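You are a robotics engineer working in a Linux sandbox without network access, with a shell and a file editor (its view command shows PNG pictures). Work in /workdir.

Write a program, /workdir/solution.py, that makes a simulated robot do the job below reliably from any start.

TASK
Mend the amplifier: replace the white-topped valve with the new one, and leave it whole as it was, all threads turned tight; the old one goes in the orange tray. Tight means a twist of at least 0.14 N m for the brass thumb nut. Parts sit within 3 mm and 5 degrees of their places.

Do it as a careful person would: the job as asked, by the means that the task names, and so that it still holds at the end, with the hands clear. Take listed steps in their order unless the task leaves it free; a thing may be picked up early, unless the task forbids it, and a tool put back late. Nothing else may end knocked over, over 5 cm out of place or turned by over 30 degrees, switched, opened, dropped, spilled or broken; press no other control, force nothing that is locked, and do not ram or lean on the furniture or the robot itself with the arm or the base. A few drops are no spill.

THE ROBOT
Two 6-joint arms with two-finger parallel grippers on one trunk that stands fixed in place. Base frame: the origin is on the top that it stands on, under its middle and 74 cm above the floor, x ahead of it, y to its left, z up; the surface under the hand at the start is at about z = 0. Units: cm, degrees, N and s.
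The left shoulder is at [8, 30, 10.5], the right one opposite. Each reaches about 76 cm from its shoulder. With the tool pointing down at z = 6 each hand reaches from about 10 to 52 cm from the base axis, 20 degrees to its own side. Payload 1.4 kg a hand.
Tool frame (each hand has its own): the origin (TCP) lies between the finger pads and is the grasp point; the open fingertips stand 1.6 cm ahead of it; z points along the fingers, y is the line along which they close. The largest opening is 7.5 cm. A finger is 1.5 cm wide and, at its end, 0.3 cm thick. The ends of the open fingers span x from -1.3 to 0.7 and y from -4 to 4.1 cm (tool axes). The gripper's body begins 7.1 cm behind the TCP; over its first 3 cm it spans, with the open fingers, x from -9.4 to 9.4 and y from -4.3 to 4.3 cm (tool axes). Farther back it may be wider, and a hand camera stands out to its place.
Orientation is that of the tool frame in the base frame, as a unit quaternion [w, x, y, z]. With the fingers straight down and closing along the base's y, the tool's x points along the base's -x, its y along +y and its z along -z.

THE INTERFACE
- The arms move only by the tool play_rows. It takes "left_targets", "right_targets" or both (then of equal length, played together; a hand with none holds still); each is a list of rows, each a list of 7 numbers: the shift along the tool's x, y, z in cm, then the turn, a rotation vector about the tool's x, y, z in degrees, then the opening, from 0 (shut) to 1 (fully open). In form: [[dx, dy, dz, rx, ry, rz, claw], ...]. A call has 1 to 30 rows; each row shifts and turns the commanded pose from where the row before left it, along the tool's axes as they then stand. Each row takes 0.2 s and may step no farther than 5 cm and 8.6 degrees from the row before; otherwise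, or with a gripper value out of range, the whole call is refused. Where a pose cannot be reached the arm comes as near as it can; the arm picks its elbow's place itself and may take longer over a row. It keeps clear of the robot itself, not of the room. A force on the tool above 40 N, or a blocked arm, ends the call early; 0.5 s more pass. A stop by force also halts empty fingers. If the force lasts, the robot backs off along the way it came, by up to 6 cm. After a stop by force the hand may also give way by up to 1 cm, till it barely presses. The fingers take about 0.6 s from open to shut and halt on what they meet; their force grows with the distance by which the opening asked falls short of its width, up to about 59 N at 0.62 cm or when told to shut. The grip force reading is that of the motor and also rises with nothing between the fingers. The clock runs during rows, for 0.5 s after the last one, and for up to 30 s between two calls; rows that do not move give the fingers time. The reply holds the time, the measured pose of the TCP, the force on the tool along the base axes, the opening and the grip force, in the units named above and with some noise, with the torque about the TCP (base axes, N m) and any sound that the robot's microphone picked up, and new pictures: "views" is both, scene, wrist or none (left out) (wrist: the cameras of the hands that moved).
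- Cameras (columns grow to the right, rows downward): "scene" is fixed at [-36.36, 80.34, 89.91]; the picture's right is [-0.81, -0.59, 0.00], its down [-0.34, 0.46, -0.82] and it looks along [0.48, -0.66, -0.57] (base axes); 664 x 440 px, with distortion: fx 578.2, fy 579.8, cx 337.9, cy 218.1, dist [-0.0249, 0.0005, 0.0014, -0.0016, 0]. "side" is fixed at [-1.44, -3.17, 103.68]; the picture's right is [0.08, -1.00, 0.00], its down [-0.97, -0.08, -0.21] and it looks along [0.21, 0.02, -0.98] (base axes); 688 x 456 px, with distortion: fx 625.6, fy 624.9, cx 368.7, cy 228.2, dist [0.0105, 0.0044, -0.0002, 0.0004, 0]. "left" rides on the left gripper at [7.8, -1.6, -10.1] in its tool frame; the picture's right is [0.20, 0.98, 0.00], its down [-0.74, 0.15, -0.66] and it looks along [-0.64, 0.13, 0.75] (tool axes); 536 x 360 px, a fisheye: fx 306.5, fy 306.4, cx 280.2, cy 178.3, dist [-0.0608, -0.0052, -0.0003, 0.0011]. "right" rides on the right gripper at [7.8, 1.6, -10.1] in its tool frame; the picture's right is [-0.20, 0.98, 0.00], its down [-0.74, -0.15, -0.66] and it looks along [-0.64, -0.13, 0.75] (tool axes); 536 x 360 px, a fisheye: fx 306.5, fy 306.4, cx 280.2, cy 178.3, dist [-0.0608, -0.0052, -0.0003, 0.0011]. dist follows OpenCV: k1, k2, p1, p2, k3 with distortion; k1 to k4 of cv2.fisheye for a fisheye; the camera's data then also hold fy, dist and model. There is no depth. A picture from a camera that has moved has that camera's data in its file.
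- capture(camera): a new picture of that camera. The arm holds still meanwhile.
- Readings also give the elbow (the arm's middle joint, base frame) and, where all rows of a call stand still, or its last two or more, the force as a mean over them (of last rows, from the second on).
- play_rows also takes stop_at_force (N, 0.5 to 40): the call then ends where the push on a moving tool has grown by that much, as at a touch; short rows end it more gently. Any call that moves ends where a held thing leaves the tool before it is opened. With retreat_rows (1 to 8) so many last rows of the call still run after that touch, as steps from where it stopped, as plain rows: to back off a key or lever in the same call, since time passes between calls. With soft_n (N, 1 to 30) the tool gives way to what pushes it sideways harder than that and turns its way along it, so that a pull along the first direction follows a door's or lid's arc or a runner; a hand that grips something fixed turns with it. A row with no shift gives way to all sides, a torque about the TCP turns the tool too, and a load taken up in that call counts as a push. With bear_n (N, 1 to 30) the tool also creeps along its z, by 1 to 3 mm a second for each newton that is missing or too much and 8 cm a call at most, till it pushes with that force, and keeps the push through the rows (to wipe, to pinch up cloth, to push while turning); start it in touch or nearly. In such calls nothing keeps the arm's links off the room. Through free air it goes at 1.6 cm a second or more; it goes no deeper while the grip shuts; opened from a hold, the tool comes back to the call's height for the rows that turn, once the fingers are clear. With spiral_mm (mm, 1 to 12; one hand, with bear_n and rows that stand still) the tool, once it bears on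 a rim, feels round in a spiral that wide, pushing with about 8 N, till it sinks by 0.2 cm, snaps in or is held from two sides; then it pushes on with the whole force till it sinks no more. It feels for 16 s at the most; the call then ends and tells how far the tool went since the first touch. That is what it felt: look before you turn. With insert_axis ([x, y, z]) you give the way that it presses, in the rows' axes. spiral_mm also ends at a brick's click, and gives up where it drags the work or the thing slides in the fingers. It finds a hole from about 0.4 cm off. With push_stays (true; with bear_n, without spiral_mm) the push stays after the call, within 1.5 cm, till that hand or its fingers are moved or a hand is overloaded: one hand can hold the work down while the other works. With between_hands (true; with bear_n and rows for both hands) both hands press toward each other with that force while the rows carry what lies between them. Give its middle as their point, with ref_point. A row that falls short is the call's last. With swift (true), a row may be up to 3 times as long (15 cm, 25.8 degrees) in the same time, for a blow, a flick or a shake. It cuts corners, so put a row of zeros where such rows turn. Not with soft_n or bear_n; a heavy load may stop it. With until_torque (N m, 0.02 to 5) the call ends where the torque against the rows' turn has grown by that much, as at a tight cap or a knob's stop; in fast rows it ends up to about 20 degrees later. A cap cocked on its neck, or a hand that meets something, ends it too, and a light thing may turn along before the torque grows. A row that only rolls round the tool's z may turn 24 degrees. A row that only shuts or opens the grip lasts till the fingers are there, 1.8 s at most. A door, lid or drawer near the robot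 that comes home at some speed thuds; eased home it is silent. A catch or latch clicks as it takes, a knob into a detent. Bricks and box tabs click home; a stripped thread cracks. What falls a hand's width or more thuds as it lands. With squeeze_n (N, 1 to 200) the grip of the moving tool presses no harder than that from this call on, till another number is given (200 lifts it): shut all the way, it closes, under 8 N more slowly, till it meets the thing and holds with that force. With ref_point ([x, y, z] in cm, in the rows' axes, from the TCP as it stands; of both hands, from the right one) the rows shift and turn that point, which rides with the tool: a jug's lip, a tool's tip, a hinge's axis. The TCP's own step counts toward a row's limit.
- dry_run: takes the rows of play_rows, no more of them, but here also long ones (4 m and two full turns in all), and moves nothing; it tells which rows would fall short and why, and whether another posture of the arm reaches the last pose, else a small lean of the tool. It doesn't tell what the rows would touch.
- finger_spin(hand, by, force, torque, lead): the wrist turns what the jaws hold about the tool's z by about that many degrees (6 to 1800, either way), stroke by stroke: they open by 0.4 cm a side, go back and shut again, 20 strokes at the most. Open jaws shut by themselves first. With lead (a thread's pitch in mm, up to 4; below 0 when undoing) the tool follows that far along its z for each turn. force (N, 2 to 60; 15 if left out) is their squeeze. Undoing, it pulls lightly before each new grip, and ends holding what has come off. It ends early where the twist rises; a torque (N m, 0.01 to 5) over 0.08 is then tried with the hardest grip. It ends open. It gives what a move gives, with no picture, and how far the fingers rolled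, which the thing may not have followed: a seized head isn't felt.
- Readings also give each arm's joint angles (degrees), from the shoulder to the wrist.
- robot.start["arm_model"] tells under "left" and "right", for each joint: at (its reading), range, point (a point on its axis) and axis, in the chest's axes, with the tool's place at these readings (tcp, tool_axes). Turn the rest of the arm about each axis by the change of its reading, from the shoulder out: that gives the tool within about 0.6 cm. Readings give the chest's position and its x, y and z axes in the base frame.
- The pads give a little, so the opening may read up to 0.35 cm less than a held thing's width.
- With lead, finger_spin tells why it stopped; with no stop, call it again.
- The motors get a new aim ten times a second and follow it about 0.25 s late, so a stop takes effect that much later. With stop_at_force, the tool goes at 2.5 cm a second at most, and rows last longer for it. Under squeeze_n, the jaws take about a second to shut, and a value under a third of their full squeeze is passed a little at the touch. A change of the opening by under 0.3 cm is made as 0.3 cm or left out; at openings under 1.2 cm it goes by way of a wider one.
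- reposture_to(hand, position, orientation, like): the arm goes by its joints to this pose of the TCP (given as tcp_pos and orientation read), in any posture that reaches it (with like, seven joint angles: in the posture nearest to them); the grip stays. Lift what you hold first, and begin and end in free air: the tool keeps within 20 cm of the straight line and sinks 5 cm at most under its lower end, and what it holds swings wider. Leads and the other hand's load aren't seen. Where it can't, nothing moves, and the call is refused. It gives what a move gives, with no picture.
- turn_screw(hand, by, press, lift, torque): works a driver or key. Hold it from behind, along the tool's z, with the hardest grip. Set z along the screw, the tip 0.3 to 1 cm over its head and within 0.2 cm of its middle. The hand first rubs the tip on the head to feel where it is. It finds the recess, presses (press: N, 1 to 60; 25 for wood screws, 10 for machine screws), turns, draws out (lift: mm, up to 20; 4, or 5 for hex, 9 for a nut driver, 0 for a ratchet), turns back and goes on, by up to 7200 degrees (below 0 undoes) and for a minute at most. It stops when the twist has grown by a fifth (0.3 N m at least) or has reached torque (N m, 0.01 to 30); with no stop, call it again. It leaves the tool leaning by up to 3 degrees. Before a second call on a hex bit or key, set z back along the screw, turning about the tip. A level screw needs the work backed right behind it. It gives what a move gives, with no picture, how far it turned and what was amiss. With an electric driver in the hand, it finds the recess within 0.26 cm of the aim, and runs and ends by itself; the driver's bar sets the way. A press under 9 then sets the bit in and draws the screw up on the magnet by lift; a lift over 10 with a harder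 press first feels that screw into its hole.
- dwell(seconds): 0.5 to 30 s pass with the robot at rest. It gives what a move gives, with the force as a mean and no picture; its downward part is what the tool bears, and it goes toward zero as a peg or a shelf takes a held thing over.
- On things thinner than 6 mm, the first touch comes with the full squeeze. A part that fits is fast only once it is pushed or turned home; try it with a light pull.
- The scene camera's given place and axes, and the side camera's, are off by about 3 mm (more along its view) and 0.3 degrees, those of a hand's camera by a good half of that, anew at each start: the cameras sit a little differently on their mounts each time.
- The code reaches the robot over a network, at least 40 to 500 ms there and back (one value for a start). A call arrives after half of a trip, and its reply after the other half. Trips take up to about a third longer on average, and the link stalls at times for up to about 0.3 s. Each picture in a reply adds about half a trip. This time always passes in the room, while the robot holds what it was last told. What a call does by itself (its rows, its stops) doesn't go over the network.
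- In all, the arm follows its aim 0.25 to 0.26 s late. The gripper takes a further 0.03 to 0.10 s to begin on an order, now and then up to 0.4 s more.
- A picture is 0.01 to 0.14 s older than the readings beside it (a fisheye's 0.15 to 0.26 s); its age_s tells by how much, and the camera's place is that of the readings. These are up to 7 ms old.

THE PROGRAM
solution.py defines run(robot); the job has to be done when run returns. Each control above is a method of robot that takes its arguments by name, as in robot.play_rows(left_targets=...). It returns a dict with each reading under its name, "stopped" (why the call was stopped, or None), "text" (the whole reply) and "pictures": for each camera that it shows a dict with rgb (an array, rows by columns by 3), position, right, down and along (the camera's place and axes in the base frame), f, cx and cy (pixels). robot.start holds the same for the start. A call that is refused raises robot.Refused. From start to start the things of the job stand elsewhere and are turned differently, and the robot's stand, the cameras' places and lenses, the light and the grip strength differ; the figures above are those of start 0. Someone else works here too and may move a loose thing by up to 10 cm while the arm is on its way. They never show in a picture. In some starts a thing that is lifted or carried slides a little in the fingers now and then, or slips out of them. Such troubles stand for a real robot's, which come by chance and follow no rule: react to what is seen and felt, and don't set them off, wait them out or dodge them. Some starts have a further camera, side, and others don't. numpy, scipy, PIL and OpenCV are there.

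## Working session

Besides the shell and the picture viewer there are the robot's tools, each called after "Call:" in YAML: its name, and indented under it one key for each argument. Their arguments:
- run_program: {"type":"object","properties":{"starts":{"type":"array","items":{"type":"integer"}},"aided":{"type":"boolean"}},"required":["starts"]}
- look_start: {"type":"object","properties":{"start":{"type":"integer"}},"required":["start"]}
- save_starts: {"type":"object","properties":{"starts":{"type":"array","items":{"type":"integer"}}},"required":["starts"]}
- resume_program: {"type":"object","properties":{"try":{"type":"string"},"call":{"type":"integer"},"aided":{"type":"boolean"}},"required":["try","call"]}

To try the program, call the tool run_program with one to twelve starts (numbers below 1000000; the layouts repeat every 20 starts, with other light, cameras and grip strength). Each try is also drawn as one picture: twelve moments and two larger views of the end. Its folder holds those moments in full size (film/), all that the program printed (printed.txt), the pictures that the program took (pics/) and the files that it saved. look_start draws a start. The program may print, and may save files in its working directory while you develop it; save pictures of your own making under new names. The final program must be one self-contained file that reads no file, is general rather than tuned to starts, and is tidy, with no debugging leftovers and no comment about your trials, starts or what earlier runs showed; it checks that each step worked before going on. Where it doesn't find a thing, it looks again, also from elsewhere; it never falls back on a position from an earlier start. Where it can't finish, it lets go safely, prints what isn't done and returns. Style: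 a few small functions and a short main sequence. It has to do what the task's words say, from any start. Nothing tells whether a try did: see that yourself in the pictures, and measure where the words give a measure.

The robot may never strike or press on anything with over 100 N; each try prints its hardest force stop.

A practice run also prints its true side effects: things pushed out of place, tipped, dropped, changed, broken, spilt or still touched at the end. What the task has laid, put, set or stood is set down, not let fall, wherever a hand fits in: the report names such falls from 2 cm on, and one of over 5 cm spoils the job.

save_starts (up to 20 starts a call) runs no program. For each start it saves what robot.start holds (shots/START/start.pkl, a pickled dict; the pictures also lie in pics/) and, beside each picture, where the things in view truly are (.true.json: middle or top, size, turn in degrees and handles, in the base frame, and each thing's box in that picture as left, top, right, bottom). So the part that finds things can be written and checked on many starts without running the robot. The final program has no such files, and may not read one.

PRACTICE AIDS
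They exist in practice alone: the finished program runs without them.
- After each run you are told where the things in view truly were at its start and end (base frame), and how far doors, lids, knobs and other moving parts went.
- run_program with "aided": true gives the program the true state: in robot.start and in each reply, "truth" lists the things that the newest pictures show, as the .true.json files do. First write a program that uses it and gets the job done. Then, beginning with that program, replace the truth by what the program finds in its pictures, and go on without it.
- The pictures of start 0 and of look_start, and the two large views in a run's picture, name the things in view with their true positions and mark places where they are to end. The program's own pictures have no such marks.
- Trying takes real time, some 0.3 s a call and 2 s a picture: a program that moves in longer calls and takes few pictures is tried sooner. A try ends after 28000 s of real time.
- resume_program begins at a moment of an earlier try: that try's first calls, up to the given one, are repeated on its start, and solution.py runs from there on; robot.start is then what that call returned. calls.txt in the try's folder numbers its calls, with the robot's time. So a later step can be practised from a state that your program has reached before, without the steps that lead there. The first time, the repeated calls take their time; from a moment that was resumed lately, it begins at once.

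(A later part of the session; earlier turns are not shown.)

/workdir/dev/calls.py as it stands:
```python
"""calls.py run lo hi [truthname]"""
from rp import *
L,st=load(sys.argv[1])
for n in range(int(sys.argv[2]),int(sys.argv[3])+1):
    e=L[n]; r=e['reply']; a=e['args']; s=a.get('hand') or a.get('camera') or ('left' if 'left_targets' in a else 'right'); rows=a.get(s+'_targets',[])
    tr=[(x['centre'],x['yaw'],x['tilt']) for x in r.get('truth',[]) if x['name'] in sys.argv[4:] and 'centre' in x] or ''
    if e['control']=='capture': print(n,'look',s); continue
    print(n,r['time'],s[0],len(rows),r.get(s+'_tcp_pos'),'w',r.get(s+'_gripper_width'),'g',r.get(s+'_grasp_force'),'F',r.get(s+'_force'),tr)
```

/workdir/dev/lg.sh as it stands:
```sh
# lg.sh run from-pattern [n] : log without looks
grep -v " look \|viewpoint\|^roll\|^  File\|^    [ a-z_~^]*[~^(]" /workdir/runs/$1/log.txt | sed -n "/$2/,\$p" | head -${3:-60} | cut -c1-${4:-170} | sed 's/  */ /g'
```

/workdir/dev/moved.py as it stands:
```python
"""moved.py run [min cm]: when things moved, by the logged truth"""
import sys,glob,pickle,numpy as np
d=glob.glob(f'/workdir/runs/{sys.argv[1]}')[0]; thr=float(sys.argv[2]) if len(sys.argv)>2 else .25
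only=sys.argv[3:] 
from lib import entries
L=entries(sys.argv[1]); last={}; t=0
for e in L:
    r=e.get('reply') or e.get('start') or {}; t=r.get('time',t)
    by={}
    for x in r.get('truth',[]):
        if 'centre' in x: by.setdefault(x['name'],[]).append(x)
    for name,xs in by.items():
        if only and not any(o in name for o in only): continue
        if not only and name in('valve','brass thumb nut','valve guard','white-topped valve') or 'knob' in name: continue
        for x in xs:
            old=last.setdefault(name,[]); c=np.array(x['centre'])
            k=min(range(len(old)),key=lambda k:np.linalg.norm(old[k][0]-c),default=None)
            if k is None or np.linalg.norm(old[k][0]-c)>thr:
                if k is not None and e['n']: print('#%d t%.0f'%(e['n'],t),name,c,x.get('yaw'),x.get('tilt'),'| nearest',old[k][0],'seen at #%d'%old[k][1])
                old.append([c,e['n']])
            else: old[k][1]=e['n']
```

Call:
run_program:
  starts: [14,17,23,33,20,21,22,25,27,28,30,31]
  aided: true

```text
start 14: the program ran to its end; ended at 1411 s after 751 calls; force stops 0; side effects: none; picture: runs/021_start14/film.png
truly, at the start (base frame, cm): valve amplifier middle [22.8, 5.2, 8.0], turned -95.0 degrees; valve guard middle [19.6, 5.5, 14.1], turned -95.0 degrees; valve middle [20.1, 10.5, 8.8], turned -95.0 degrees; valve middle [34.7, -11.1, 1.5], turned -150.0 degrees; valve middle [19.1, 0.6, 8.8], turned -95.0 degrees; brass thumb nut middle [20.5, 15.2, 15.5], turned -95.0 degrees; brass thumb nut middle [18.7, -4.1, 15.5], turned -95.0 degrees; white-topped valve middle [19.6, 5.5, 8.8], turned -95.0 degrees; orange tray top [25.5, 23.1, 0.4], turned 93.0 degrees; microphone grille middle [32.7, 42.0, 2.4], turned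 -90.0 degrees; valve holder middle [31.7, -17.0, 1.7], turned 90.0 degrees; orange tray middle [25.5, 23.1, 1.4], turned 93.0 degrees; orange rubber damper middle [24.7, 43.0, 0.4], turned -90.0 degrees; blue microphone sleeve middle [32.7, 50.0, 3.3], turned -90.0 degrees; yellow foam liner middle [24.7, 50.0, 1.5], turned -90.0 degrees; microphone capsule middle [17.7, 43.0, 1.1], turned -90.0 degrees
truly, at the end (base frame, cm): valve amplifier middle [22.8, 5.2, 8.0], turned -95.0 degrees; valve guard middle [19.6, 5.6, 14.1], turned -96.0 degrees; valve middle [20.1, 10.5, 8.8], turned -95.0 degrees; valve middle [19.6, 5.5, 8.8], turned -95.0 degrees; valve middle [19.1, 0.6, 8.8], turned -95.0 degrees; brass thumb nut middle [20.5, 15.2, 15.5], turned 53.0 degrees; brass thumb nut middle [18.7, -4.1, 15.5], turned 25.0 degrees; white-topped valve middle [26.6, 23.9, 1.9], turned 117.0 degrees; orange tray top [25.5, 23.1, 0.4], turned 92.0 degrees; valve holder middle [31.7, -17.0, 1.7], turned 90.0 degrees; orange tray middle [25.5, 23.1, 1.4], turned 92.0 degrees; microphone grille middle [32.7, 42.0, 2.4], turned -90.0 degrees; orange rubber damper middle [24.7, 43.0, 0.4], turned -90.0 degrees; microphone capsule middle [17.7, 43.0, 1.1], turned -90.0 degrees; amplifier leaflet middle [51.5, -0.3, 13.3], turned -92.0 degrees; valve amplifier volume knob middle [14.2, -2.8, 2.7], turned to -0.0 degrees (shut -135.0, open 135.0)
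truly, parts that move: valve amplifier volume knob turns from -135 (shut) to 135 (open) degrees: 0 at the start, 0 to 0 on the way, -0 at the end
The new valve is in, the guard is on, both nuts are tight and the old valve lies in the tray.

start 17: the program ran to its end; ended at 1520 s after 810 calls; force stops 0; side effects: none; picture: runs/021_start17/film.png
truly, at the start (base frame, cm): valve amplifier middle [27.7, -1.1, 8.0], turned -96.0 degrees; valve guard middle [24.5, -0.7, 14.1], turned -96.0 degrees; valve middle [25.0, 4.3, 8.8], turned -96.0 degrees; valve middle [42.7, -1.8, 1.5], turned -23.0 degrees; valve middle [23.9, -5.7, 8.8], turned -96.0 degrees; brass thumb nut middle [25.5, 8.9, 15.5], turned -96.0 degrees; brass thumb nut middle [23.4, -10.4, 15.5], turned -96.0 degrees; white-topped valve middle [24.5, -0.7, 8.8], turned -96.0 degrees; orange tray top [44.0, 20.0, 0.4], turned 177.0 degrees; orange tray middle [44.0, 20.0, 1.4], turned 177.0 degrees; microphone grille middle [42.7, 47.0, 2.4], turned -90.0 degrees; valve holder middle [41.7, -12.0, 1.7], turned 90.0 degrees; orange rubber damper middle [34.7, 48.0, 0.4], turned -90.0 degrees; microphone capsule middle [27.7, 48.0, 1.1], turned -90.0 degrees; green circuit board middle [29.0, -52.0, 2.9], turned -90.0 degrees; blue microphone sleeve middle [42.7, 55.0, 3.3], turned -90.0 degrees
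truly, at the end (base frame, cm): valve amplifier middle [27.7, -1.1, 8.0], turned -96.0 degrees; valve guard middle [24.4, -0.8, 14.1], turned -96.0 degrees; valve middle [25.0, 4.3, 8.8], turned -96.0 degrees; valve middle [24.5, -0.7, 8.8], turned -96.0 degrees; valve middle [23.9, -5.7, 8.8], turned -96.0 degrees; brass thumb nut middle [25.5, 8.9, 15.5], turned 10.0 degrees; brass thumb nut middle [23.4, -10.4, 15.5], turned 78.0 degrees; white-topped valve middle [43.9, 18.8, 1.9], turned -77.0 degrees; orange tray top [44.0, 19.9, 0.4], turned 177.0 degrees; orange tray middle [44.0, 19.9, 1.4], turned 177.0 degrees; valve amplifier volume knob middle [19.0, -9.0, 2.7], turned to 0.0 degrees (shut -135.0, open 135.0); valve holder middle [41.7, -12.0, 1.7], turned 90.0 degrees; microphone capsule middle [27.7, 48.0, 1.1], turned -90.0 degrees; microphone grille middle [42.7, 47.0, 2.4], turned -90.0 degrees; orange rubber damper middle [34.7, 48.0, 0.4], turned -90.0 degrees; yellow drum pad middle [14.0, -45.0, 0.8], turned -87.0 degrees
truly, parts that move: valve amplifier volume knob turns from -135 (shut) to 135 (open) degrees: 0 at the start, 0 to 0 on the way, 0 at the end
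The new valve is in, the guard is on, both nuts are tight and the old valve lies in the tray.

start 23: the simulator could not run this start; take another

start 33: the simulator could not run this start; take another

start 20: the program ran to its end; ended at 1471 s after 475 calls; force stops 0; side effects: none; picture: runs/021_start20/film.png
truly, at the start (base frame, cm): valve amplifier middle [23.2, -0.9, 8.0], turned -94.0 degrees; valve guard middle [20.0, -0.7, 14.1], turned -94.0 degrees; valve middle [20.4, 4.3, 8.8], turned -94.0 degrees; valve middle [19.4, -23.1, 1.5], turned -98.0 degrees; valve middle [19.6, -5.7, 8.8], turned -94.0 degrees; brass thumb nut middle [20.7, 9.0, 15.5], turned -94.0 degrees; brass thumb nut middle [19.2, -10.3, 15.5], turned -94.0 degrees; white-topped valve middle [20.0, -0.7, 8.8], turned -94.0 degrees; orange tray top [32.7, 20.0, 0.4], turned -90.0 degrees; microphone grille middle [32.7, 37.0, 2.4], turned -90.0 degrees; valve holder middle [31.7, -22.0, 1.7], turned 90.0 degrees; orange tray middle [32.7, 20.0, 1.4], turned -90.0 degrees; blue microphone sleeve middle [32.7, 45.0, 3.3], turned -90.0 degrees; orange rubber damper middle [24.7, 38.0, 0.4], turned -90.0 degrees; yellow foam liner middle [24.7, 45.0, 1.5], turned -90.0 degrees; microphone capsule middle [17.7, 38.0, 1.1], turned -90.0 degrees
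truly, at the end (base frame, cm): valve amplifier middle [23.2, -0.9, 8.0], turned -94.0 degrees; valve guard middle [20.0, -0.7, 14.1], turned -94.0 degrees; valve middle [20.4, 4.3, 8.8], turned -94.0 degrees; valve middle [19.4, -23.1, 1.5], turned -98.0 degrees; valve middle [19.6, -5.7, 8.8], turned -94.0 degrees; brass thumb nut middle [20.7, 9.0, 16.1], turned -113.0 degrees; brass thumb nut middle [19.2, -10.3, 15.5], turned -94.0 degrees; white-topped valve middle [20.0, -0.7, 8.8], turned -94.0 degrees; orange tray top [32.7, 20.0, 0.4], turned -90.0 degrees; orange tray middle [32.7, 20.0, 1.4], turned -90.0 degrees; valve holder middle [31.7, -22.0, 1.7], turned 90.0 degrees; microphone grille middle [32.7, 37.0, 2.4], turned -90.0 degrees; orange rubber damper middle [24.7, 38.0, 0.4], turned -90.0 degrees; blue microphone sleeve middle [32.7, 45.0, 3.3], turned -90.0 degrees; microphone capsule middle [17.7, 38.0, 1.1], turned -90.0 degrees; valve amplifier volume knob middle [14.8, -9.1, 2.7], turned to -0.0 degrees (shut -135.0, open 135.0)
truly, parts that move: valve amplifier volume knob turns from -135 (shut) to 135 (open) degrees: 0 at the start, 0 to 0 on the way, -0 at the end
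test drop thumb_nut at call 142
#145 the thumb nut slipped out of the fingers
#210 the thumb nut is nowhere to be seen
#276 the thumb nut is nowhere to be seen
#335 the thumb nut is nowhere to be seen
#400 the thumb nut is nowhere to be seen
#471 the thumb nut is nowhere to be seen
The amplifier is not mended; stopped at take off: the thumb nut is nowhere to be seen.

start 21: the program ran to its end; ended at 1306 s after 532 calls; force stops 0; side effects: none; picture: runs/021_start21/film.png
truly, at the start (base frame, cm): valve amplifier middle [22.0, 4.4, 8.0], turned -64.0 degrees; valve guard middle [19.1, 3.0, 14.1], turned -64.0 degrees; valve middle [16.9, 7.4, 8.8], turned -64.0 degrees; valve middle [19.9, -16.8, 1.5], turned -17.0 degrees; valve middle [21.3, -1.5, 8.8], turned -64.0 degrees; brass thumb nut middle [14.8, 11.6, 15.5], turned -64.0 degrees; brass thumb nut middle [23.4, -5.7, 15.5], turned -64.0 degrees; white-topped valve middle [19.1, 3.0, 8.8], turned -64.0 degrees; orange tray top [37.7, 25.0, 0.4], turned -90.0 degrees; orange tray middle [37.7, 25.0, 1.4], turned -90.0 degrees; microphone grille middle [37.7, 42.0, 2.4], turned -90.0 degrees; valve holder middle [36.7, -17.0, 1.7], turned 90.0 degrees; orange rubber damper middle [29.7, 43.0, 0.4], turned -90.0 degrees; blue microphone sleeve middle [37.7, 50.0, 3.3], turned -90.0 degrees; amplifier leaflet middle [56.7, 12.5, 13.3], turned -93.0 degrees; microphone capsule middle [22.7, 43.0, 1.1], turned -90.0 degrees
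truly, at the end (base frame, cm): valve amplifier middle [22.0, 4.4, 8.0], turned -64.0 degrees; valve guard middle [19.1, 3.0, 14.1], turned -64.0 degrees; valve middle [16.9, 7.4, 8.8], turned -64.0 degrees; valve middle [19.9, -16.8, 1.5], turned -17.0 degrees; valve middle [21.3, -1.5, 8.8], turned -64.0 degrees; brass thumb nut middle [12.7, -23.6, 1.1], turned -84.0 degrees; white-topped valve middle [19.1, 3.0, 8.8], turned -64.0 degrees; orange tray top [37.7, 25.0, 0.4], turned -90.0 degrees; valve holder middle [36.7, -17.0, 1.7], turned 90.0 degrees; orange tray middle [37.7, 25.0, 1.4], turned -90.0 degrees; valve amplifier volume knob middle [19.0, -6.9, 2.7], turned to 0.0 degrees (shut -135.0, open 135.0); microphone grille middle [37.7, 42.0, 2.4], turned -90.0 degrees; amplifier leaflet middle [56.7, 12.5, 13.3], turned -93.0 degrees; orange rubber damper middle [29.7, 43.0, 0.4], turned -90.0 degrees; microphone capsule middle [22.7, 43.0, 1.1], turned -90.0 degrees; blue microphone sleeve middle [37.7, 50.0, 3.3], turned -90.0 degrees
truly, parts that move: valve amplifier volume knob turns from -135 (shut) to 135 (open) degrees: 0 at the start, 0 to 0 on the way, 0 at the end
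test drop thumb_nut at call 309
#312 the thumb nut slipped out of the fingers
#349 no way to bring the thumb nut to its place
#382 no way to bring the thumb nut to its place
#412 no way to bring the thumb nut to its place
#474 no way to bring the thumb nut to its place
#528 no way to bring the thumb nut to its place
The amplifier is not mended; stopped at take off: no way to bring the thumb nut to its place.

start 22: the program ran to its end; ended at 1881 s after 1216 calls; force stops 0; side effects: none; picture: runs/021_start22/film.png
truly, at the start (base frame, cm): valve amplifier middle [17.2, -5.6, 8.0], turned -83.0 degrees; valve guard middle [14.1, -6.0, 14.1], turned -83.0 degrees; valve middle [13.4, -1.1, 8.8], turned -83.0 degrees; valve middle [36.3, -20.0, 1.5], turned -23.0 degrees; valve middle [14.7, -11.0, 8.8], turned -83.0 degrees; brass thumb nut middle [12.9, 3.6, 15.5], turned -83.0 degrees; brass thumb nut middle [15.2, -15.7, 15.5], turned -83.0 degrees; white-topped valve middle [14.1, -6.0, 8.8], turned -83.0 degrees; orange tray top [30.6, 15.8, 0.4], turned -148.0 degrees; microphone grille middle [32.7, 42.0, 2.4], turned -90.0 degrees; valve holder middle [31.7, -17.0, 1.7], turned 90.0 degrees; orange tray middle [30.6, 15.8, 1.4], turned -148.0 degrees; orange rubber damper middle [24.7, 43.0, 0.4], turned -90.0 degrees; blue microphone sleeve middle [32.7, 50.0, 3.3], turned -90.0 degrees; yellow foam liner middle [24.7, 50.0, 1.5], turned -90.0 degrees; amplifier leaflet middle [53.0, -3.8, 13.3], turned -90.0 degrees
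truly, at the end (base frame, cm): 
truly, parts that move: valve amplifier volume knob turns from -135 (shut) to 135 (open) degrees: 0 at the start, 0 to 0 on the way, -0 at the end
#523 the thumb nut does not come off
#1023 the new valve does not go in
#1113 the guard slipped out of the fingers
#1142 the guard is not where it was
#1159 the guard is not where it was
#1178 the guard is not where it was
#1195 the guard is not where it was
#1212 the guard is not where it was
The amplifier is not mended; stopped at put guard on: the guard is not where it was.

start 25: the program ran to its end; ended at 1605 s after 776 calls; force stops 0; side effects: none; picture: runs/021_start25/film.png
truly, at the start (base frame, cm): valve amplifier middle [26.0, -6.0, 8.0], turned -84.0 degrees; valve guard middle [22.8, -6.3, 14.1], turned -84.0 degrees; valve middle [22.3, -1.3, 8.8], turned -84.0 degrees; valve middle [41.1, -15.7, 1.5], turned -179.0 degrees; valve middle [23.3, -11.3, 8.8], turned -84.0 degrees; brass thumb nut middle [21.9, 3.4, 15.5], turned -84.0 degrees; brass thumb nut middle [23.8, -15.9, 15.5], turned -84.0 degrees; white-topped valve middle [22.8, -6.3, 8.8], turned -84.0 degrees; orange tray top [42.7, 10.0, 0.4], turned -90.0 degrees; microphone grille middle [42.7, 27.0, 2.4], turned -90.0 degrees; blue microphone sleeve middle [42.7, 35.0, 3.3], turned -90.0 degrees; valve holder middle [41.7, -32.0, 1.7], turned 90.0 degrees; yellow foam liner middle [34.7, 35.0, 1.5], turned -90.0 degrees; orange rubber damper middle [34.7, 28.0, 0.4], turned -90.0 degrees; microphone capsule middle [27.7, 28.0, 1.1], turned -90.0 degrees; stand stem middle [27.7, 35.0, 2.4], turned -90.0 degrees
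truly, at the end (base frame, cm): 
truly, parts that move: valve amplifier volume knob turns from -135 (shut) to 135 (open) degrees: 0 at the start, 0 to 0 on the way, -0 at the end
test drop thumb_nut at call 622
#625 the thumb nut slipped out of the fingers
#650 the thumb nut is not where it was
#678 no way to bring the thumb nut to its place
#707 no way to bring the thumb nut to its place
#729 the thumb nut is not where it was
#772 the thumb nut is not where it was
The amplifier is not mended; stopped at put nut on: the thumb nut is not where it was.

start 27: the program ran to its end; ended at 1042 s after 560 calls; force stops 0; side effects: none; picture: runs/021_start27/film.png
truly, at the start (base frame, cm): valve amplifier middle [26.0, -4.0, 8.0], turned -102.0 degrees; valve guard middle [22.9, -3.4, 14.1], turned -102.0 degrees; valve middle [23.9, 1.5, 8.8], turned -102.0 degrees; valve middle [41.7, -9.7, 1.5], turned -157.0 degrees; valve middle [21.9, -8.3, 8.8], turned -102.0 degrees; brass thumb nut middle [24.8, 6.1, 15.5], turned -102.0 degrees; brass thumb nut middle [20.9, -12.9, 15.5], turned -102.0 degrees; white-topped valve middle [22.9, -3.4, 8.8], turned -102.0 degrees; orange tray top [42.7, 10.0, 0.4], turned -90.0 degrees; microphone grille middle [42.7, 27.0, 2.4], turned -90.0 degrees; blue microphone sleeve middle [42.7, 35.0, 3.3], turned -90.0 degrees; valve holder middle [41.7, -32.0, 1.7], turned 90.0 degrees; orange rubber damper middle [34.7, 28.0, 0.4], turned -90.0 degrees; yellow foam liner middle [34.7, 35.0, 1.5], turned -90.0 degrees; microphone capsule middle [27.7, 28.0, 1.1], turned -90.0 degrees; stand stem middle [27.7, 35.0, 2.4], turned -90.0 degrees
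truly, at the end (base frame, cm): valve amplifier middle [26.0, -4.0, 8.0], turned -102.0 degrees; valve guard middle [28.3, -29.9, 2.4], turned 177.0 degrees; valve middle [23.9, 1.5, 8.8], turned -102.0 degrees; valve middle [22.9, -3.4, 8.8], turned -102.0 degrees; valve middle [21.9, -8.3, 8.8], turned -102.0 degrees; brass thumb nut middle [25.5, 17.9, 0.8], turned 49.0 degrees; brass thumb nut middle [27.9, -24.3, 0.8], turned -82.0 degrees; white-topped valve middle [45.4, 7.9, 2.6], turned 48.0 degrees; orange tray top [43.4, 9.7, 0.4], turned -97.0 degrees; microphone capsule middle [27.7, 28.0, 1.1], turned -90.0 degrees; microphone grille middle [42.7, 27.0, 2.4], turned -90.0 degrees; orange rubber damper middle [34.7, 28.0, 0.4], turned -90.0 degrees; yellow foam liner middle [34.7, 35.0, 1.5], turned -90.0 degrees; stand stem middle [27.7, 35.0, 2.4], turned -90.0 degrees; blue microphone sleeve middle [42.7, 35.0, 3.3], turned -90.0 degrees; valve holder middle [41.7, -32.0, 1.7], turned 90.0 degrees
truly, parts that move: valve amplifier volume knob turns from -135 (shut) to 135 (open) degrees: 0 at the start, 0 to 0 on the way, -0 at the end
test drop valve at call 311
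#434 the guard slipped out of the fingers
#450 the guard is not where it was
#484 the guard is not where it was
#500 the guard is not where it was
#515 the guard is not where it was
#550 the guard is not where it was
The amplifier is not mended; stopped at put guard on: the guard is not where it was.

start 28: the program ran to its end; ended at 1700 s after 683 calls; force stops 0; side effects: none; picture: runs/021_start28/film.png
truly, at the start (base frame, cm): valve amplifier middle [15.3, -2.4, 8.0], turned -85.0 degrees; valve guard middle [12.2, -2.7, 14.1], turned -85.0 degrees; valve middle [11.7, 2.3, 8.8], turned -85.0 degrees; valve middle [24.1, -28.4, 1.5], turned 39.0 degrees; valve middle [12.6, -7.6, 8.8], turned -85.0 degrees; brass thumb nut middle [11.3, 7.0, 15.5], turned -85.0 degrees; brass thumb nut middle [13.0, -12.3, 15.5], turned -85.0 degrees; white-topped valve middle [12.2, -2.7, 8.8], turned -85.0 degrees; orange tray top [32.3, -0.2, 0.4], turned 23.0 degrees; microphone grille middle [32.7, 37.0, 2.4], turned -90.0 degrees; valve holder middle [31.7, -22.0, 1.7], turned 90.0 degrees; blue microphone sleeve middle [32.7, 45.0, 3.3], turned -90.0 degrees; orange rubber damper middle [24.7, 38.0, 0.4], turned -90.0 degrees; yellow foam liner middle [24.7, 45.0, 1.5], turned -90.0 degrees; amplifier leaflet middle [51.8, -8.2, 13.3], turned -89.0 degrees; stand stem middle [17.7, 45.0, 2.4], turned -90.0 degrees
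truly, at the end (base frame, cm): valve amplifier middle [15.3, -2.4, 8.0], turned -85.0 degrees; valve guard middle [16.3, -5.7, 7.7], turned -85.0 degrees; valve middle [11.7, 2.3, 8.8], turned -85.0 degrees; valve middle [24.1, -28.4, 1.5], turned 39.0 degrees; valve middle [12.6, -7.6, 8.8], turned -85.0 degrees; brass thumb nut middle [25.5, 17.4, 0.8], turned -77.0 degrees; brass thumb nut middle [34.1, -32.0, 0.8], turned -34.0 degrees; white-topped valve middle [12.2, -2.7, 8.8], turned -85.0 degrees; orange tray top [32.3, -0.2, 0.4], turned 23.0 degrees; valve holder middle [31.7, -22.0, 1.7], turned 90.0 degrees; microphone grille middle [32.7, 37.0, 2.4], turned -90.0 degrees; amplifier leaflet middle [51.8, -8.2, 13.3], turned -89.0 degrees; orange rubber damper middle [24.7, 38.0, 0.4], turned -90.0 degrees; blue microphone sleeve middle [32.7, 45.0, 3.3], turned -90.0 degrees; microphone capsule middle [17.7, 38.0, 1.1], turned -90.0 degrees; yellow foam liner middle [24.7, 45.0, 1.5], turned -90.0 degrees
truly, parts that move: valve amplifier volume knob turns from -135 (shut) to 135 (open) degrees: 0 at the start, 0 to 0 on the way, -0 at the end
test drop guard at call 307
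#310 the guard slipped out of the fingers
#387 the guard is nowhere to be seen
#460 the guard is nowhere to be seen
#533 the guard is nowhere to be seen
#606 the guard is nowhere to be seen
#679 the guard is nowhere to be seen
The amplifier is not mended; stopped at take off: the guard is nowhere to be seen.

start 30: the program ran to its end; ended at 1505 s after 761 calls; force stops 0; side effects: none; picture: runs/021_start30/film.png
truly, at the start (base frame, cm): valve amplifier middle [16.5, 2.9, 8.0], turned -95.0 degrees; valve guard middle [13.3, 3.2, 14.1], turned -95.0 degrees; valve middle [13.7, 8.2, 8.8], turned -95.0 degrees; valve middle [31.4, -2.6, 1.5], turned -69.0 degrees; valve middle [12.8, -1.8, 8.8], turned -95.0 degrees; brass thumb nut middle [14.1, 12.9, 15.5], turned -95.0 degrees; brass thumb nut middle [12.4, -6.4, 15.5], turned -95.0 degrees; white-topped valve middle [13.3, 3.2, 8.8], turned -95.0 degrees; orange tray top [27.7, 25.0, 0.4], turned -90.0 degrees; orange tray middle [27.7, 25.0, 1.4], turned -90.0 degrees; microphone grille middle [27.7, 42.0, 2.4], turned -90.0 degrees; orange rubber damper middle [19.7, 43.0, 0.4], turned -90.0 degrees; valve holder middle [26.7, -17.0, 1.7], turned 90.0 degrees; blue microphone sleeve middle [27.7, 50.0, 3.3], turned -90.0 degrees; microphone capsule middle [12.7, 43.0, 1.1], turned -90.0 degrees; yellow foam liner middle [19.7, 50.0, 1.5], turned -90.0 degrees
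truly, at the end (base frame, cm): valve amplifier middle [16.5, 2.9, 8.0], turned -95.0 degrees; valve guard middle [13.3, 3.3, 14.1], turned -95.0 degrees; valve middle [13.7, 8.2, 8.8], turned -95.0 degrees; valve middle [13.3, 3.2, 8.8], turned -95.0 degrees; valve middle [12.8, -1.8, 8.8], turned -95.0 degrees; brass thumb nut middle [14.1, 12.9, 15.5], turned 90.0 degrees; brass thumb nut middle [12.4, -6.4, 15.5], turned 69.0 degrees; white-topped valve middle [27.9, 24.8, 1.9], turned 105.0 degrees; orange tray top [27.8, 25.0, 0.4], turned -90.0 degrees; orange tray middle [27.8, 25.0, 1.4], turned -90.0 degrees; valve holder middle [26.7, -17.0, 1.7], turned 90.0 degrees; microphone grille middle [27.7, 42.0, 2.4], turned -90.0 degrees; amplifier leaflet middle [47.6, 4.0, 13.3], turned -90.0 degrees; orange rubber damper middle [19.7, 43.0, 0.4], turned -90.0 degrees; blue microphone sleeve middle [27.7, 50.0, 3.3], turned -90.0 degrees; microphone capsule middle [12.7, 43.0, 1.1], turned -90.0 degrees
truly, parts that move: valve amplifier volume knob turns from -135 (shut) to 135 (open) degrees: 0 at the start, 0 to 0 on the way, 0 at the end
test drop new_valve at call 336
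#339 the new valve slipped out of the fingers
The new valve is in, the guard is on, both nuts are tight and the old valve lies in the tray.

start 31: the program ran to its end; ended at 1431 s after 500 calls; force stops 0; side effects: none; picture: runs/021_start31/film.png
truly, at the start (base frame, cm): valve amplifier middle [26.6, 5.9, 8.0], turned -142.0 degrees; valve guard middle [24.6, 8.4, 14.1], turned -142.0 degrees; valve middle [28.5, 11.5, 8.8], turned -142.0 degrees; valve middle [27.5, -16.4, 1.5], turned -156.0 degrees; valve middle [20.6, 5.3, 8.8], turned -142.0 degrees; brass thumb nut middle [32.2, 14.4, 15.5], turned -142.0 degrees; brass thumb nut middle [16.9, 2.4, 15.5], turned -142.0 degrees; white-topped valve middle [24.6, 8.4, 8.8], turned -142.0 degrees; orange tray top [37.7, 30.0, 0.4], turned -90.0 degrees; orange tray middle [37.7, 30.0, 1.4], turned -90.0 degrees; microphone grille middle [37.7, 47.0, 2.4], turned -90.0 degrees; valve holder middle [36.7, -12.0, 1.7], turned 90.0 degrees; orange rubber damper middle [29.7, 48.0, 0.4], turned -90.0 degrees; blue microphone sleeve middle [37.7, 55.0, 3.3], turned -90.0 degrees; microphone capsule middle [22.7, 48.0, 1.1], turned -90.0 degrees; yellow foam liner middle [29.7, 55.0, 1.5], turned -90.0 degrees
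truly, at the end (base frame, cm): valve amplifier middle [26.6, 5.9, 8.0], turned -142.0 degrees; valve guard middle [24.6, 8.4, 14.1], turned -142.0 degrees; valve middle [28.5, 11.5, 8.8], turned -142.0 degrees; valve middle [27.5, -16.4, 1.5], turned -156.0 degrees; valve middle [20.6, 5.3, 8.8], turned -142.0 degrees; brass thumb nut middle [33.1, 13.3, 15.6], turned -105.0 degrees; brass thumb nut middle [16.9, 2.4, 15.5], turned -142.0 degrees; white-topped valve middle [24.6, 8.4, 8.8], turned -142.0 degrees; orange tray top [37.7, 30.0, 0.4], turned -90.0 degrees; orange tray middle [37.7, 30.0, 1.4], turned -90.0 degrees; valve holder middle [36.7, -12.0, 1.7], turned 90.0 degrees; valve amplifier volume knob middle [14.8, 6.5, 2.7], turned to 0.0 degrees (shut -135.0, open 135.0); microphone grille middle [37.7, 47.0, 2.4], turned -90.0 degrees; microphone capsule middle [22.7, 48.0, 1.1], turned -90.0 degrees; orange rubber damper middle [29.7, 48.0, 0.4], turned -90.0 degrees; amplifier leaflet middle [56.0, -0.1, 13.3], turned -87.0 degrees
truly, parts that move: valve amplifier volume knob turns from -135 (shut) to 135 (open) degrees: 0 at the start, 0 to 0 on the way, 0 at the end
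test drop thumb_nut at call 154
#157 the thumb nut slipped out of the fingers
#223 the thumb nut is nowhere to be seen
#292 the thumb nut is nowhere to be seen
#357 the thumb nut is nowhere to be seen
#426 the thumb nut is nowhere to be seen
#496 the thumb nut is nowhere to be seen
The amplifier is not mended; stopped at take off: the thumb nut is nowhere to be seen.
```

```bash
cd /workdir/dev; python3 calls.py 021_start27 428 435 | cut -c1-130; grep "#434\|#43[0-3] look" ../runs/021_start27/log.txt | cut -c1-200|head -4; python3 moved.py 021_start27 0.5 "valve guard" | tail -4;  python3 calls.py 021_start22 1107 1114 | cut -c1-130; grep -A1 "#1113 " ../runs/021_start22/log.txt | cut -c1-200; python3 moved.py 021_start22 0.5 "valve guard" | tail -4; bash lg.sh 021_start22 "take_off 0" 150 100 | grep "stroke\|====\|MISHAP" | sed 's/stroke \(.\)[a-z]* \([0-9]*\) h \([^ ]*\) .*/\1\2:\3/' | tr '\n' ' ' | cut -c1-1500
```

```text
428 760.8 r 1 [25.94, -35.42, 2.18] w 6.61 g 0.1 F [0.4, -2.2, -0.3] 
429 look right
430 762.0 r 1 [26.0, -35.4, 1.91] w 6.61 g 0.1 F [-0.2, -1.0, 2.4] 
431 763.6 r 1 [25.94, -35.32, 1.76] w 5.18 g 23.8 F [0.0, 0.5, 1.0] 
432 766.0 r 9 [25.92, -35.31, 4.86] w 5.18 g 23.2 F [0.5, 0.3, -2.7] 
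433 look right
434 770.1 r 25 [30.01, -24.82, 18.74] w 1.96 g 0.1 F [1.3, 0.7, -0.2] 
435 771.1 r 1 [30.0, -24.81, 18.74] w 3.36 g 0.0 F [-0.1, 0.3, -0.1] 
  #433 look ri ampli 0.00/0 valve 0.00/0 valve 0.00/0 valve 0.00/0 guard 0.94/634
  #434 play_rows 770.1 ['stopped in row 11 (right hand): the held thing left the tool; the commanded pose is now the measured one']
#281 t542 valve guard [ 25.8 -35.5   3.9] 136.0 0 | nearest [22.9 -3.4 14.1] seen at #278
#283 t544 valve guard [ 25.7 -35.6   1.2] 135.0 0 | nearest [ 25.8 -35.5   3.9] seen at #282
#286 t546 valve guard [ 26.1 -35.6   0.7] 135.0 1 | nearest [ 25.7 -35.6   1.2] seen at #285
#434 t770 valve guard [ 28.3 -29.9   2.4] 177.0 23 | nearest [ 25.8 -35.5   3.9] seen at #433
1107 1674.3 r 1 [35.65, -33.95, 2.06] w 6.63 g 0.1 F [0.3, -0.1, 3.2] 
1108 1675.3 r 1 [35.64, -33.93, 1.93] w 6.63 g 0.0 F [-1.1, 0.5, 0.4] 
1109 1676.4 r 1 [35.63, -33.95, 1.91] w 6.63 g 0.1 F [-5.3, 2.0, -0.5] 
1110 1678.0 r 1 [35.59, -33.97, 1.82] w 5.19 g 23.7 F [-1.9, 1.3, 0.1] 
1111 1680.7 r 9 [35.56, -33.96, 4.7] w 5.19 g 23.7 F [-2.7, 1.9, -5.5] 
1112 look right
1113 1685.2 r 26 [29.79, -28.89, 19.27] w 0.82 g 0.1 F [-0.5, 1.2, 0.4] 
1114 1686.5 r 1 [29.79, -28.83, 19.27] w 2.26 g 0.1 F [0.4, -0.2, -0.5] 
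  #1113 play_rows 1685.2 ['heard: thud', 'stopped in row 8 (right hand): the held thing left the tool; the commanded pose is now the measured one']
MISHAP the guard slipped out of the fingers [('put_guard_on', 1689), ('lower_onto', 1479), ('carry', 1790), ('carry', 1421), ('travel', 741), ('run_rows', 712), ('call', 959), ('check_hold', 611)]
#684 t1020 valve guard [ 37.7 -34.    8.7] -163.0 8 | nearest [14.1 -6.  14.1] seen at #681
#685 t1022 valve guard [ 36.  -33.9   3.9] -173.0 0 | nearest [ 37.7 -34.    8.7] seen at #684
#687 t1024 valve guard [ 36.  -33.9   1.4] -174.0 0 | nearest [ 36.  -33.9   3.9] seen at #686
#688 t1026 valve guard [ 35.9 -33.9   0.7] -174.0 0 | nearest [ 36.  -33.9   1.4] seen at #687
===== take_off 0 t 131.5 call 48 l21:0.02 l20:0.05 l20:0.08 l19:0.13 l20:0.15 l20:0.19 l20:0.24 l19:0.29 l19:0.32 l19:0.36 l19:0.41 l18:0.45 l18:0.48 l18:0.50 l18:0.55 l18:0.65 ===== take_off 0 t 341.0 call 166 r7:0.01 r7:0.03 r7:0.04 r7:0.06 r6:0.05 r6:0.06 r6:0.07 r6:0.09 r6:0.10 r6:0.10 r6:0.10 r6:0.12 r6:0.12 r6:0.13 r6:0.15 r6:0.16 r6:0.18 r6:0.18 r6:0.19 r6:0.17 r6:0.19 r6:0.21 r7:0.21 r6:0.21 r7:0.23 r7:0.25 r7:0.27 r7:0.28 r7:0.28 r7:0.28 r7:0.32 r7:0.32 r7:0.31 r7:0.34 r5:0.35 r5:0.37 r6:0.38 r6:0.41 r6:0.41 r6:0.41 r6:0.44 r6:0.43 r6:0.43 r6:0.44 r6:0.46 r6:0.49 r6:0.47 r6:0.49 r6:0.50 r6:0.48 r6:0.49 r6:0.49 r6:0.53 MISHAP the thumb nut does not come off [('take_off', 1633), ('unscrew', 1594)] ===== take_off 1 t 794.7 call 523 r5:0.53 r5:0.52 r6:0.55 r6:0.56 r6:0.57 r6:0.56 r6:0.56 r6:0.59 r6:0.55 r6:0.56 r6:0.58 r6:0.59 r6:0.58 r6:0.58 r6:0.59 r6:0.65 ===== take_off 0 t 989.9 call 671 ===== pick_out_old_valve 0 t 1029.4 call 691 ===== put_in_tray 0 t 1041.0 call 695 ===== plug_in 0 t 1093.7 call 721 
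```

View /workdir/runs/021_start22/film.png

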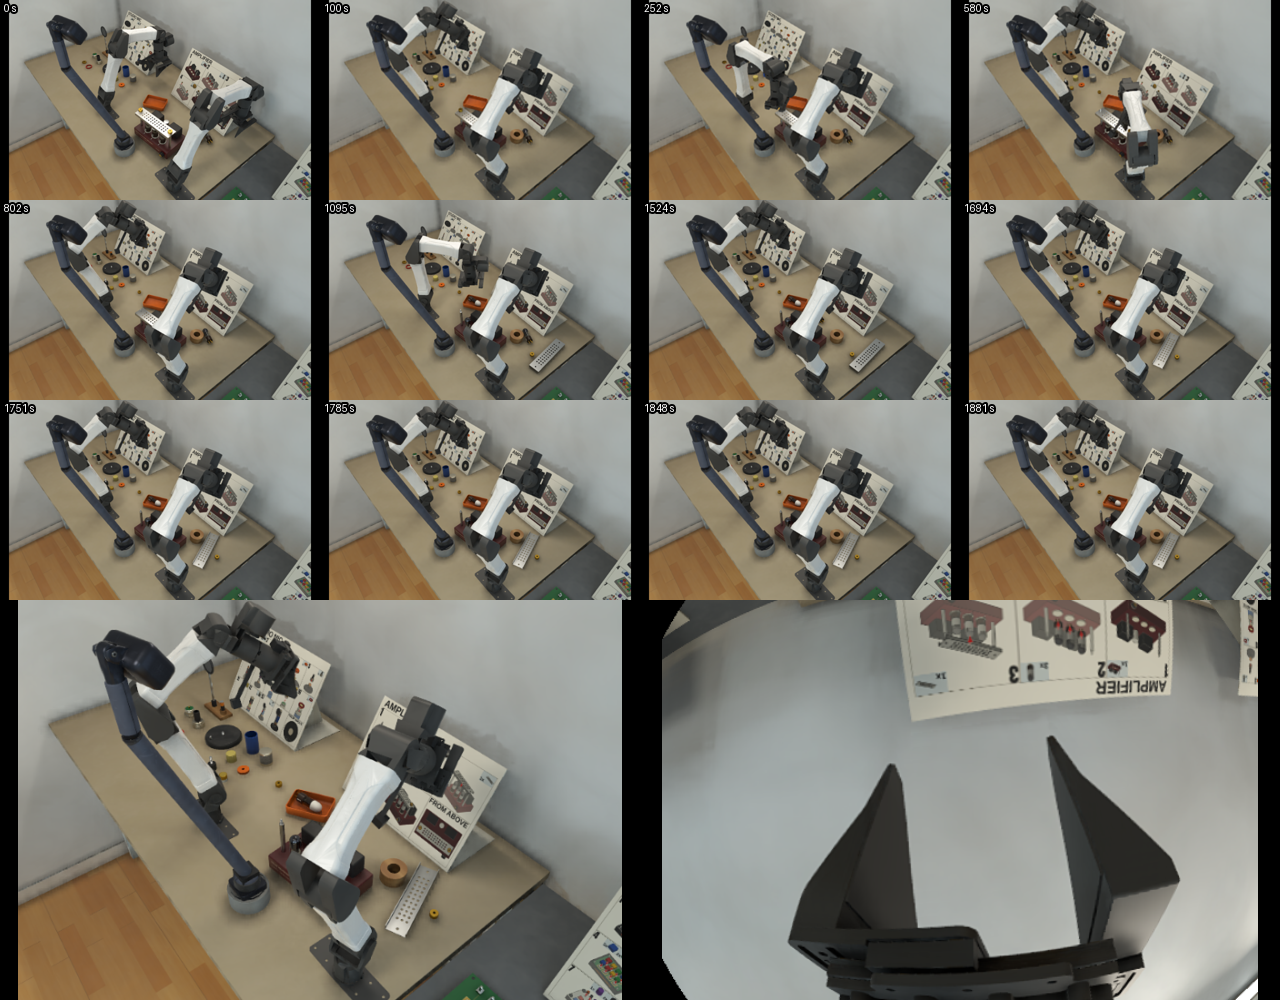

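```bash
cd /workdir/dev; for s in 22 27 25; do echo == $s; bash lg.sh 021_start$s "slipped out" 14 170 | grep "guard\|nut" | grep -v "MISHAP\|====" | head -7; done; grep "look.*guard" ../runs/021_start22/log.txt | sed -n '/#11[2-4]/p' | sed 's/ampli.*guard/guard/' | head -5; grep "look.*guard" ../runs/021_start27/log.txt | sed -n '/#4[45][0-9] /p' | sed 's/ampli.*guard/guard/'| head -4;  grep "look.*nut" ../runs/021_start25/log.txt | sed -n '/#6[3-5][0-9] /p' | sed 's/ampli.*nut/nut/'| tail -8
```

```text
== 22
candidates guard [(0.83, 30.5, -25.5, 20), (0.81, 30.5, -25.0, 200), (0.68, 51.5, 43.0, 0), (0.63, 44.5, -16.0, 280)]
recognise guard [0.73]
candidates thumb nut [(0.63, 30.5, -31.5, 0), (0.61, 28.5, 30.0, 0), (0.38, 23.5, 41.0, 0), (0.31, 18.5, 42.5, 0)]
recognise thumb nut [0.68 0.56 0.47 0.4 0.34 0.41 0.52 0.47 0.36 0.41]
recognise thumb nut [0.6 0.54 0.32 0.39 0.39 0.39 0.36 0.4 0.34 0.38]
recognise thumb nut [0.59 0.56 0.31 0.41 0.37 0.39 0.31 0.4 0.32 0.38]
direct guard -1.97 right [0.45 0. 0.49] tilt 15 [13.76 -5.97 14.8 ] lean 0
== 27
candidates guard [(0.77, 27.0, -30.5, 0), (0.77, 27.5, -30.0, 180), (0.63, 54.5, -21.0, 270), (0.62, 58.0, 27.5, 350)]
recognise guard [0.59]
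direct guard -2.11 right [0.45 0. 0.49] tilt 15 [22.59 -3.63 14.8 ] lean 0
candidates guard [(0.78, 27.5, -30.0, 0), (0.78, 28.0, -29.5, 180), (0.65, 54.0, 36.5, 270), (0.65, 54.0, 46.5, 270)]
recognise guard [0.28]
recognise guard [0.26]
== 25
candidates thumb nut [(0.57, 40.5, -27.0, 0), (0.33, 34.0, 36.0, 0), (0.31, 33.5, 29.0, 0), (0.29, 37.0, 13.5, 0)]
recognise thumb nut [0.72 0.64 0.56 0.54 0.39 0.47 0.56 0.49 0.45 0.6 ]
recognise thumb nut [0.58 0.57 0.47 0.43 0.4 0.41 0.45 0.47 0.46 0.51]
recognise thumb nut [0.59 0.56 0.48 0.41 0.42 0.39 0.48 0.46 0.45 0.48]
direct thumb nut -2.97 right [ 0.09 -0.34 1.91] tilt 9 [ 23.65 -15.97 15.4 ] lean 0
candidates thumb nut [(0.58, 40.5, -27.0, 0), (0.33, 34.0, 36.0, 0), (0.31, 33.5, 29.0, 0), (0.29, 37.0, 13.5, 0)]
  #113 look le guard 0.91/280 nut 0.87/54 nut 0.70/30 valve 1.00/19 valve 0.76/17 valve 0.85/13
  #1127 look ri guard 0.70/288
  #1139 look ri guard 0.44/489
  #1139 look ri guard 0.44/478
  #1142 look ri guard 0.36/622
  #448 look ri guard 0.55/329
  #450 look ri guard 0.28/501
  #450 look ri valve 0.00/0 valve 0.00/0 valve 0.00/0 guard 0.28/502
  #450 look ri guard 0.27/496
  #644 look le nut 0.77/30
  #647 look ri nut 0.12/17
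  #647 look ri nut 0.00/0 valve 0.00/0 valve 0.00/0 valve 0.00/0
  #647 look ri nut 0.64/11
  #650 look ri nut 0.00/5
  #650 look ri nut 0.00/6
  #657 look sc nut 0.14/7 valve 0.40/5 valve 0.75/4 valve 0.75/4
  #658 look si nut 0.93/15 valve 0.70/10 valve 0.80/10 valve 0.67/9
```

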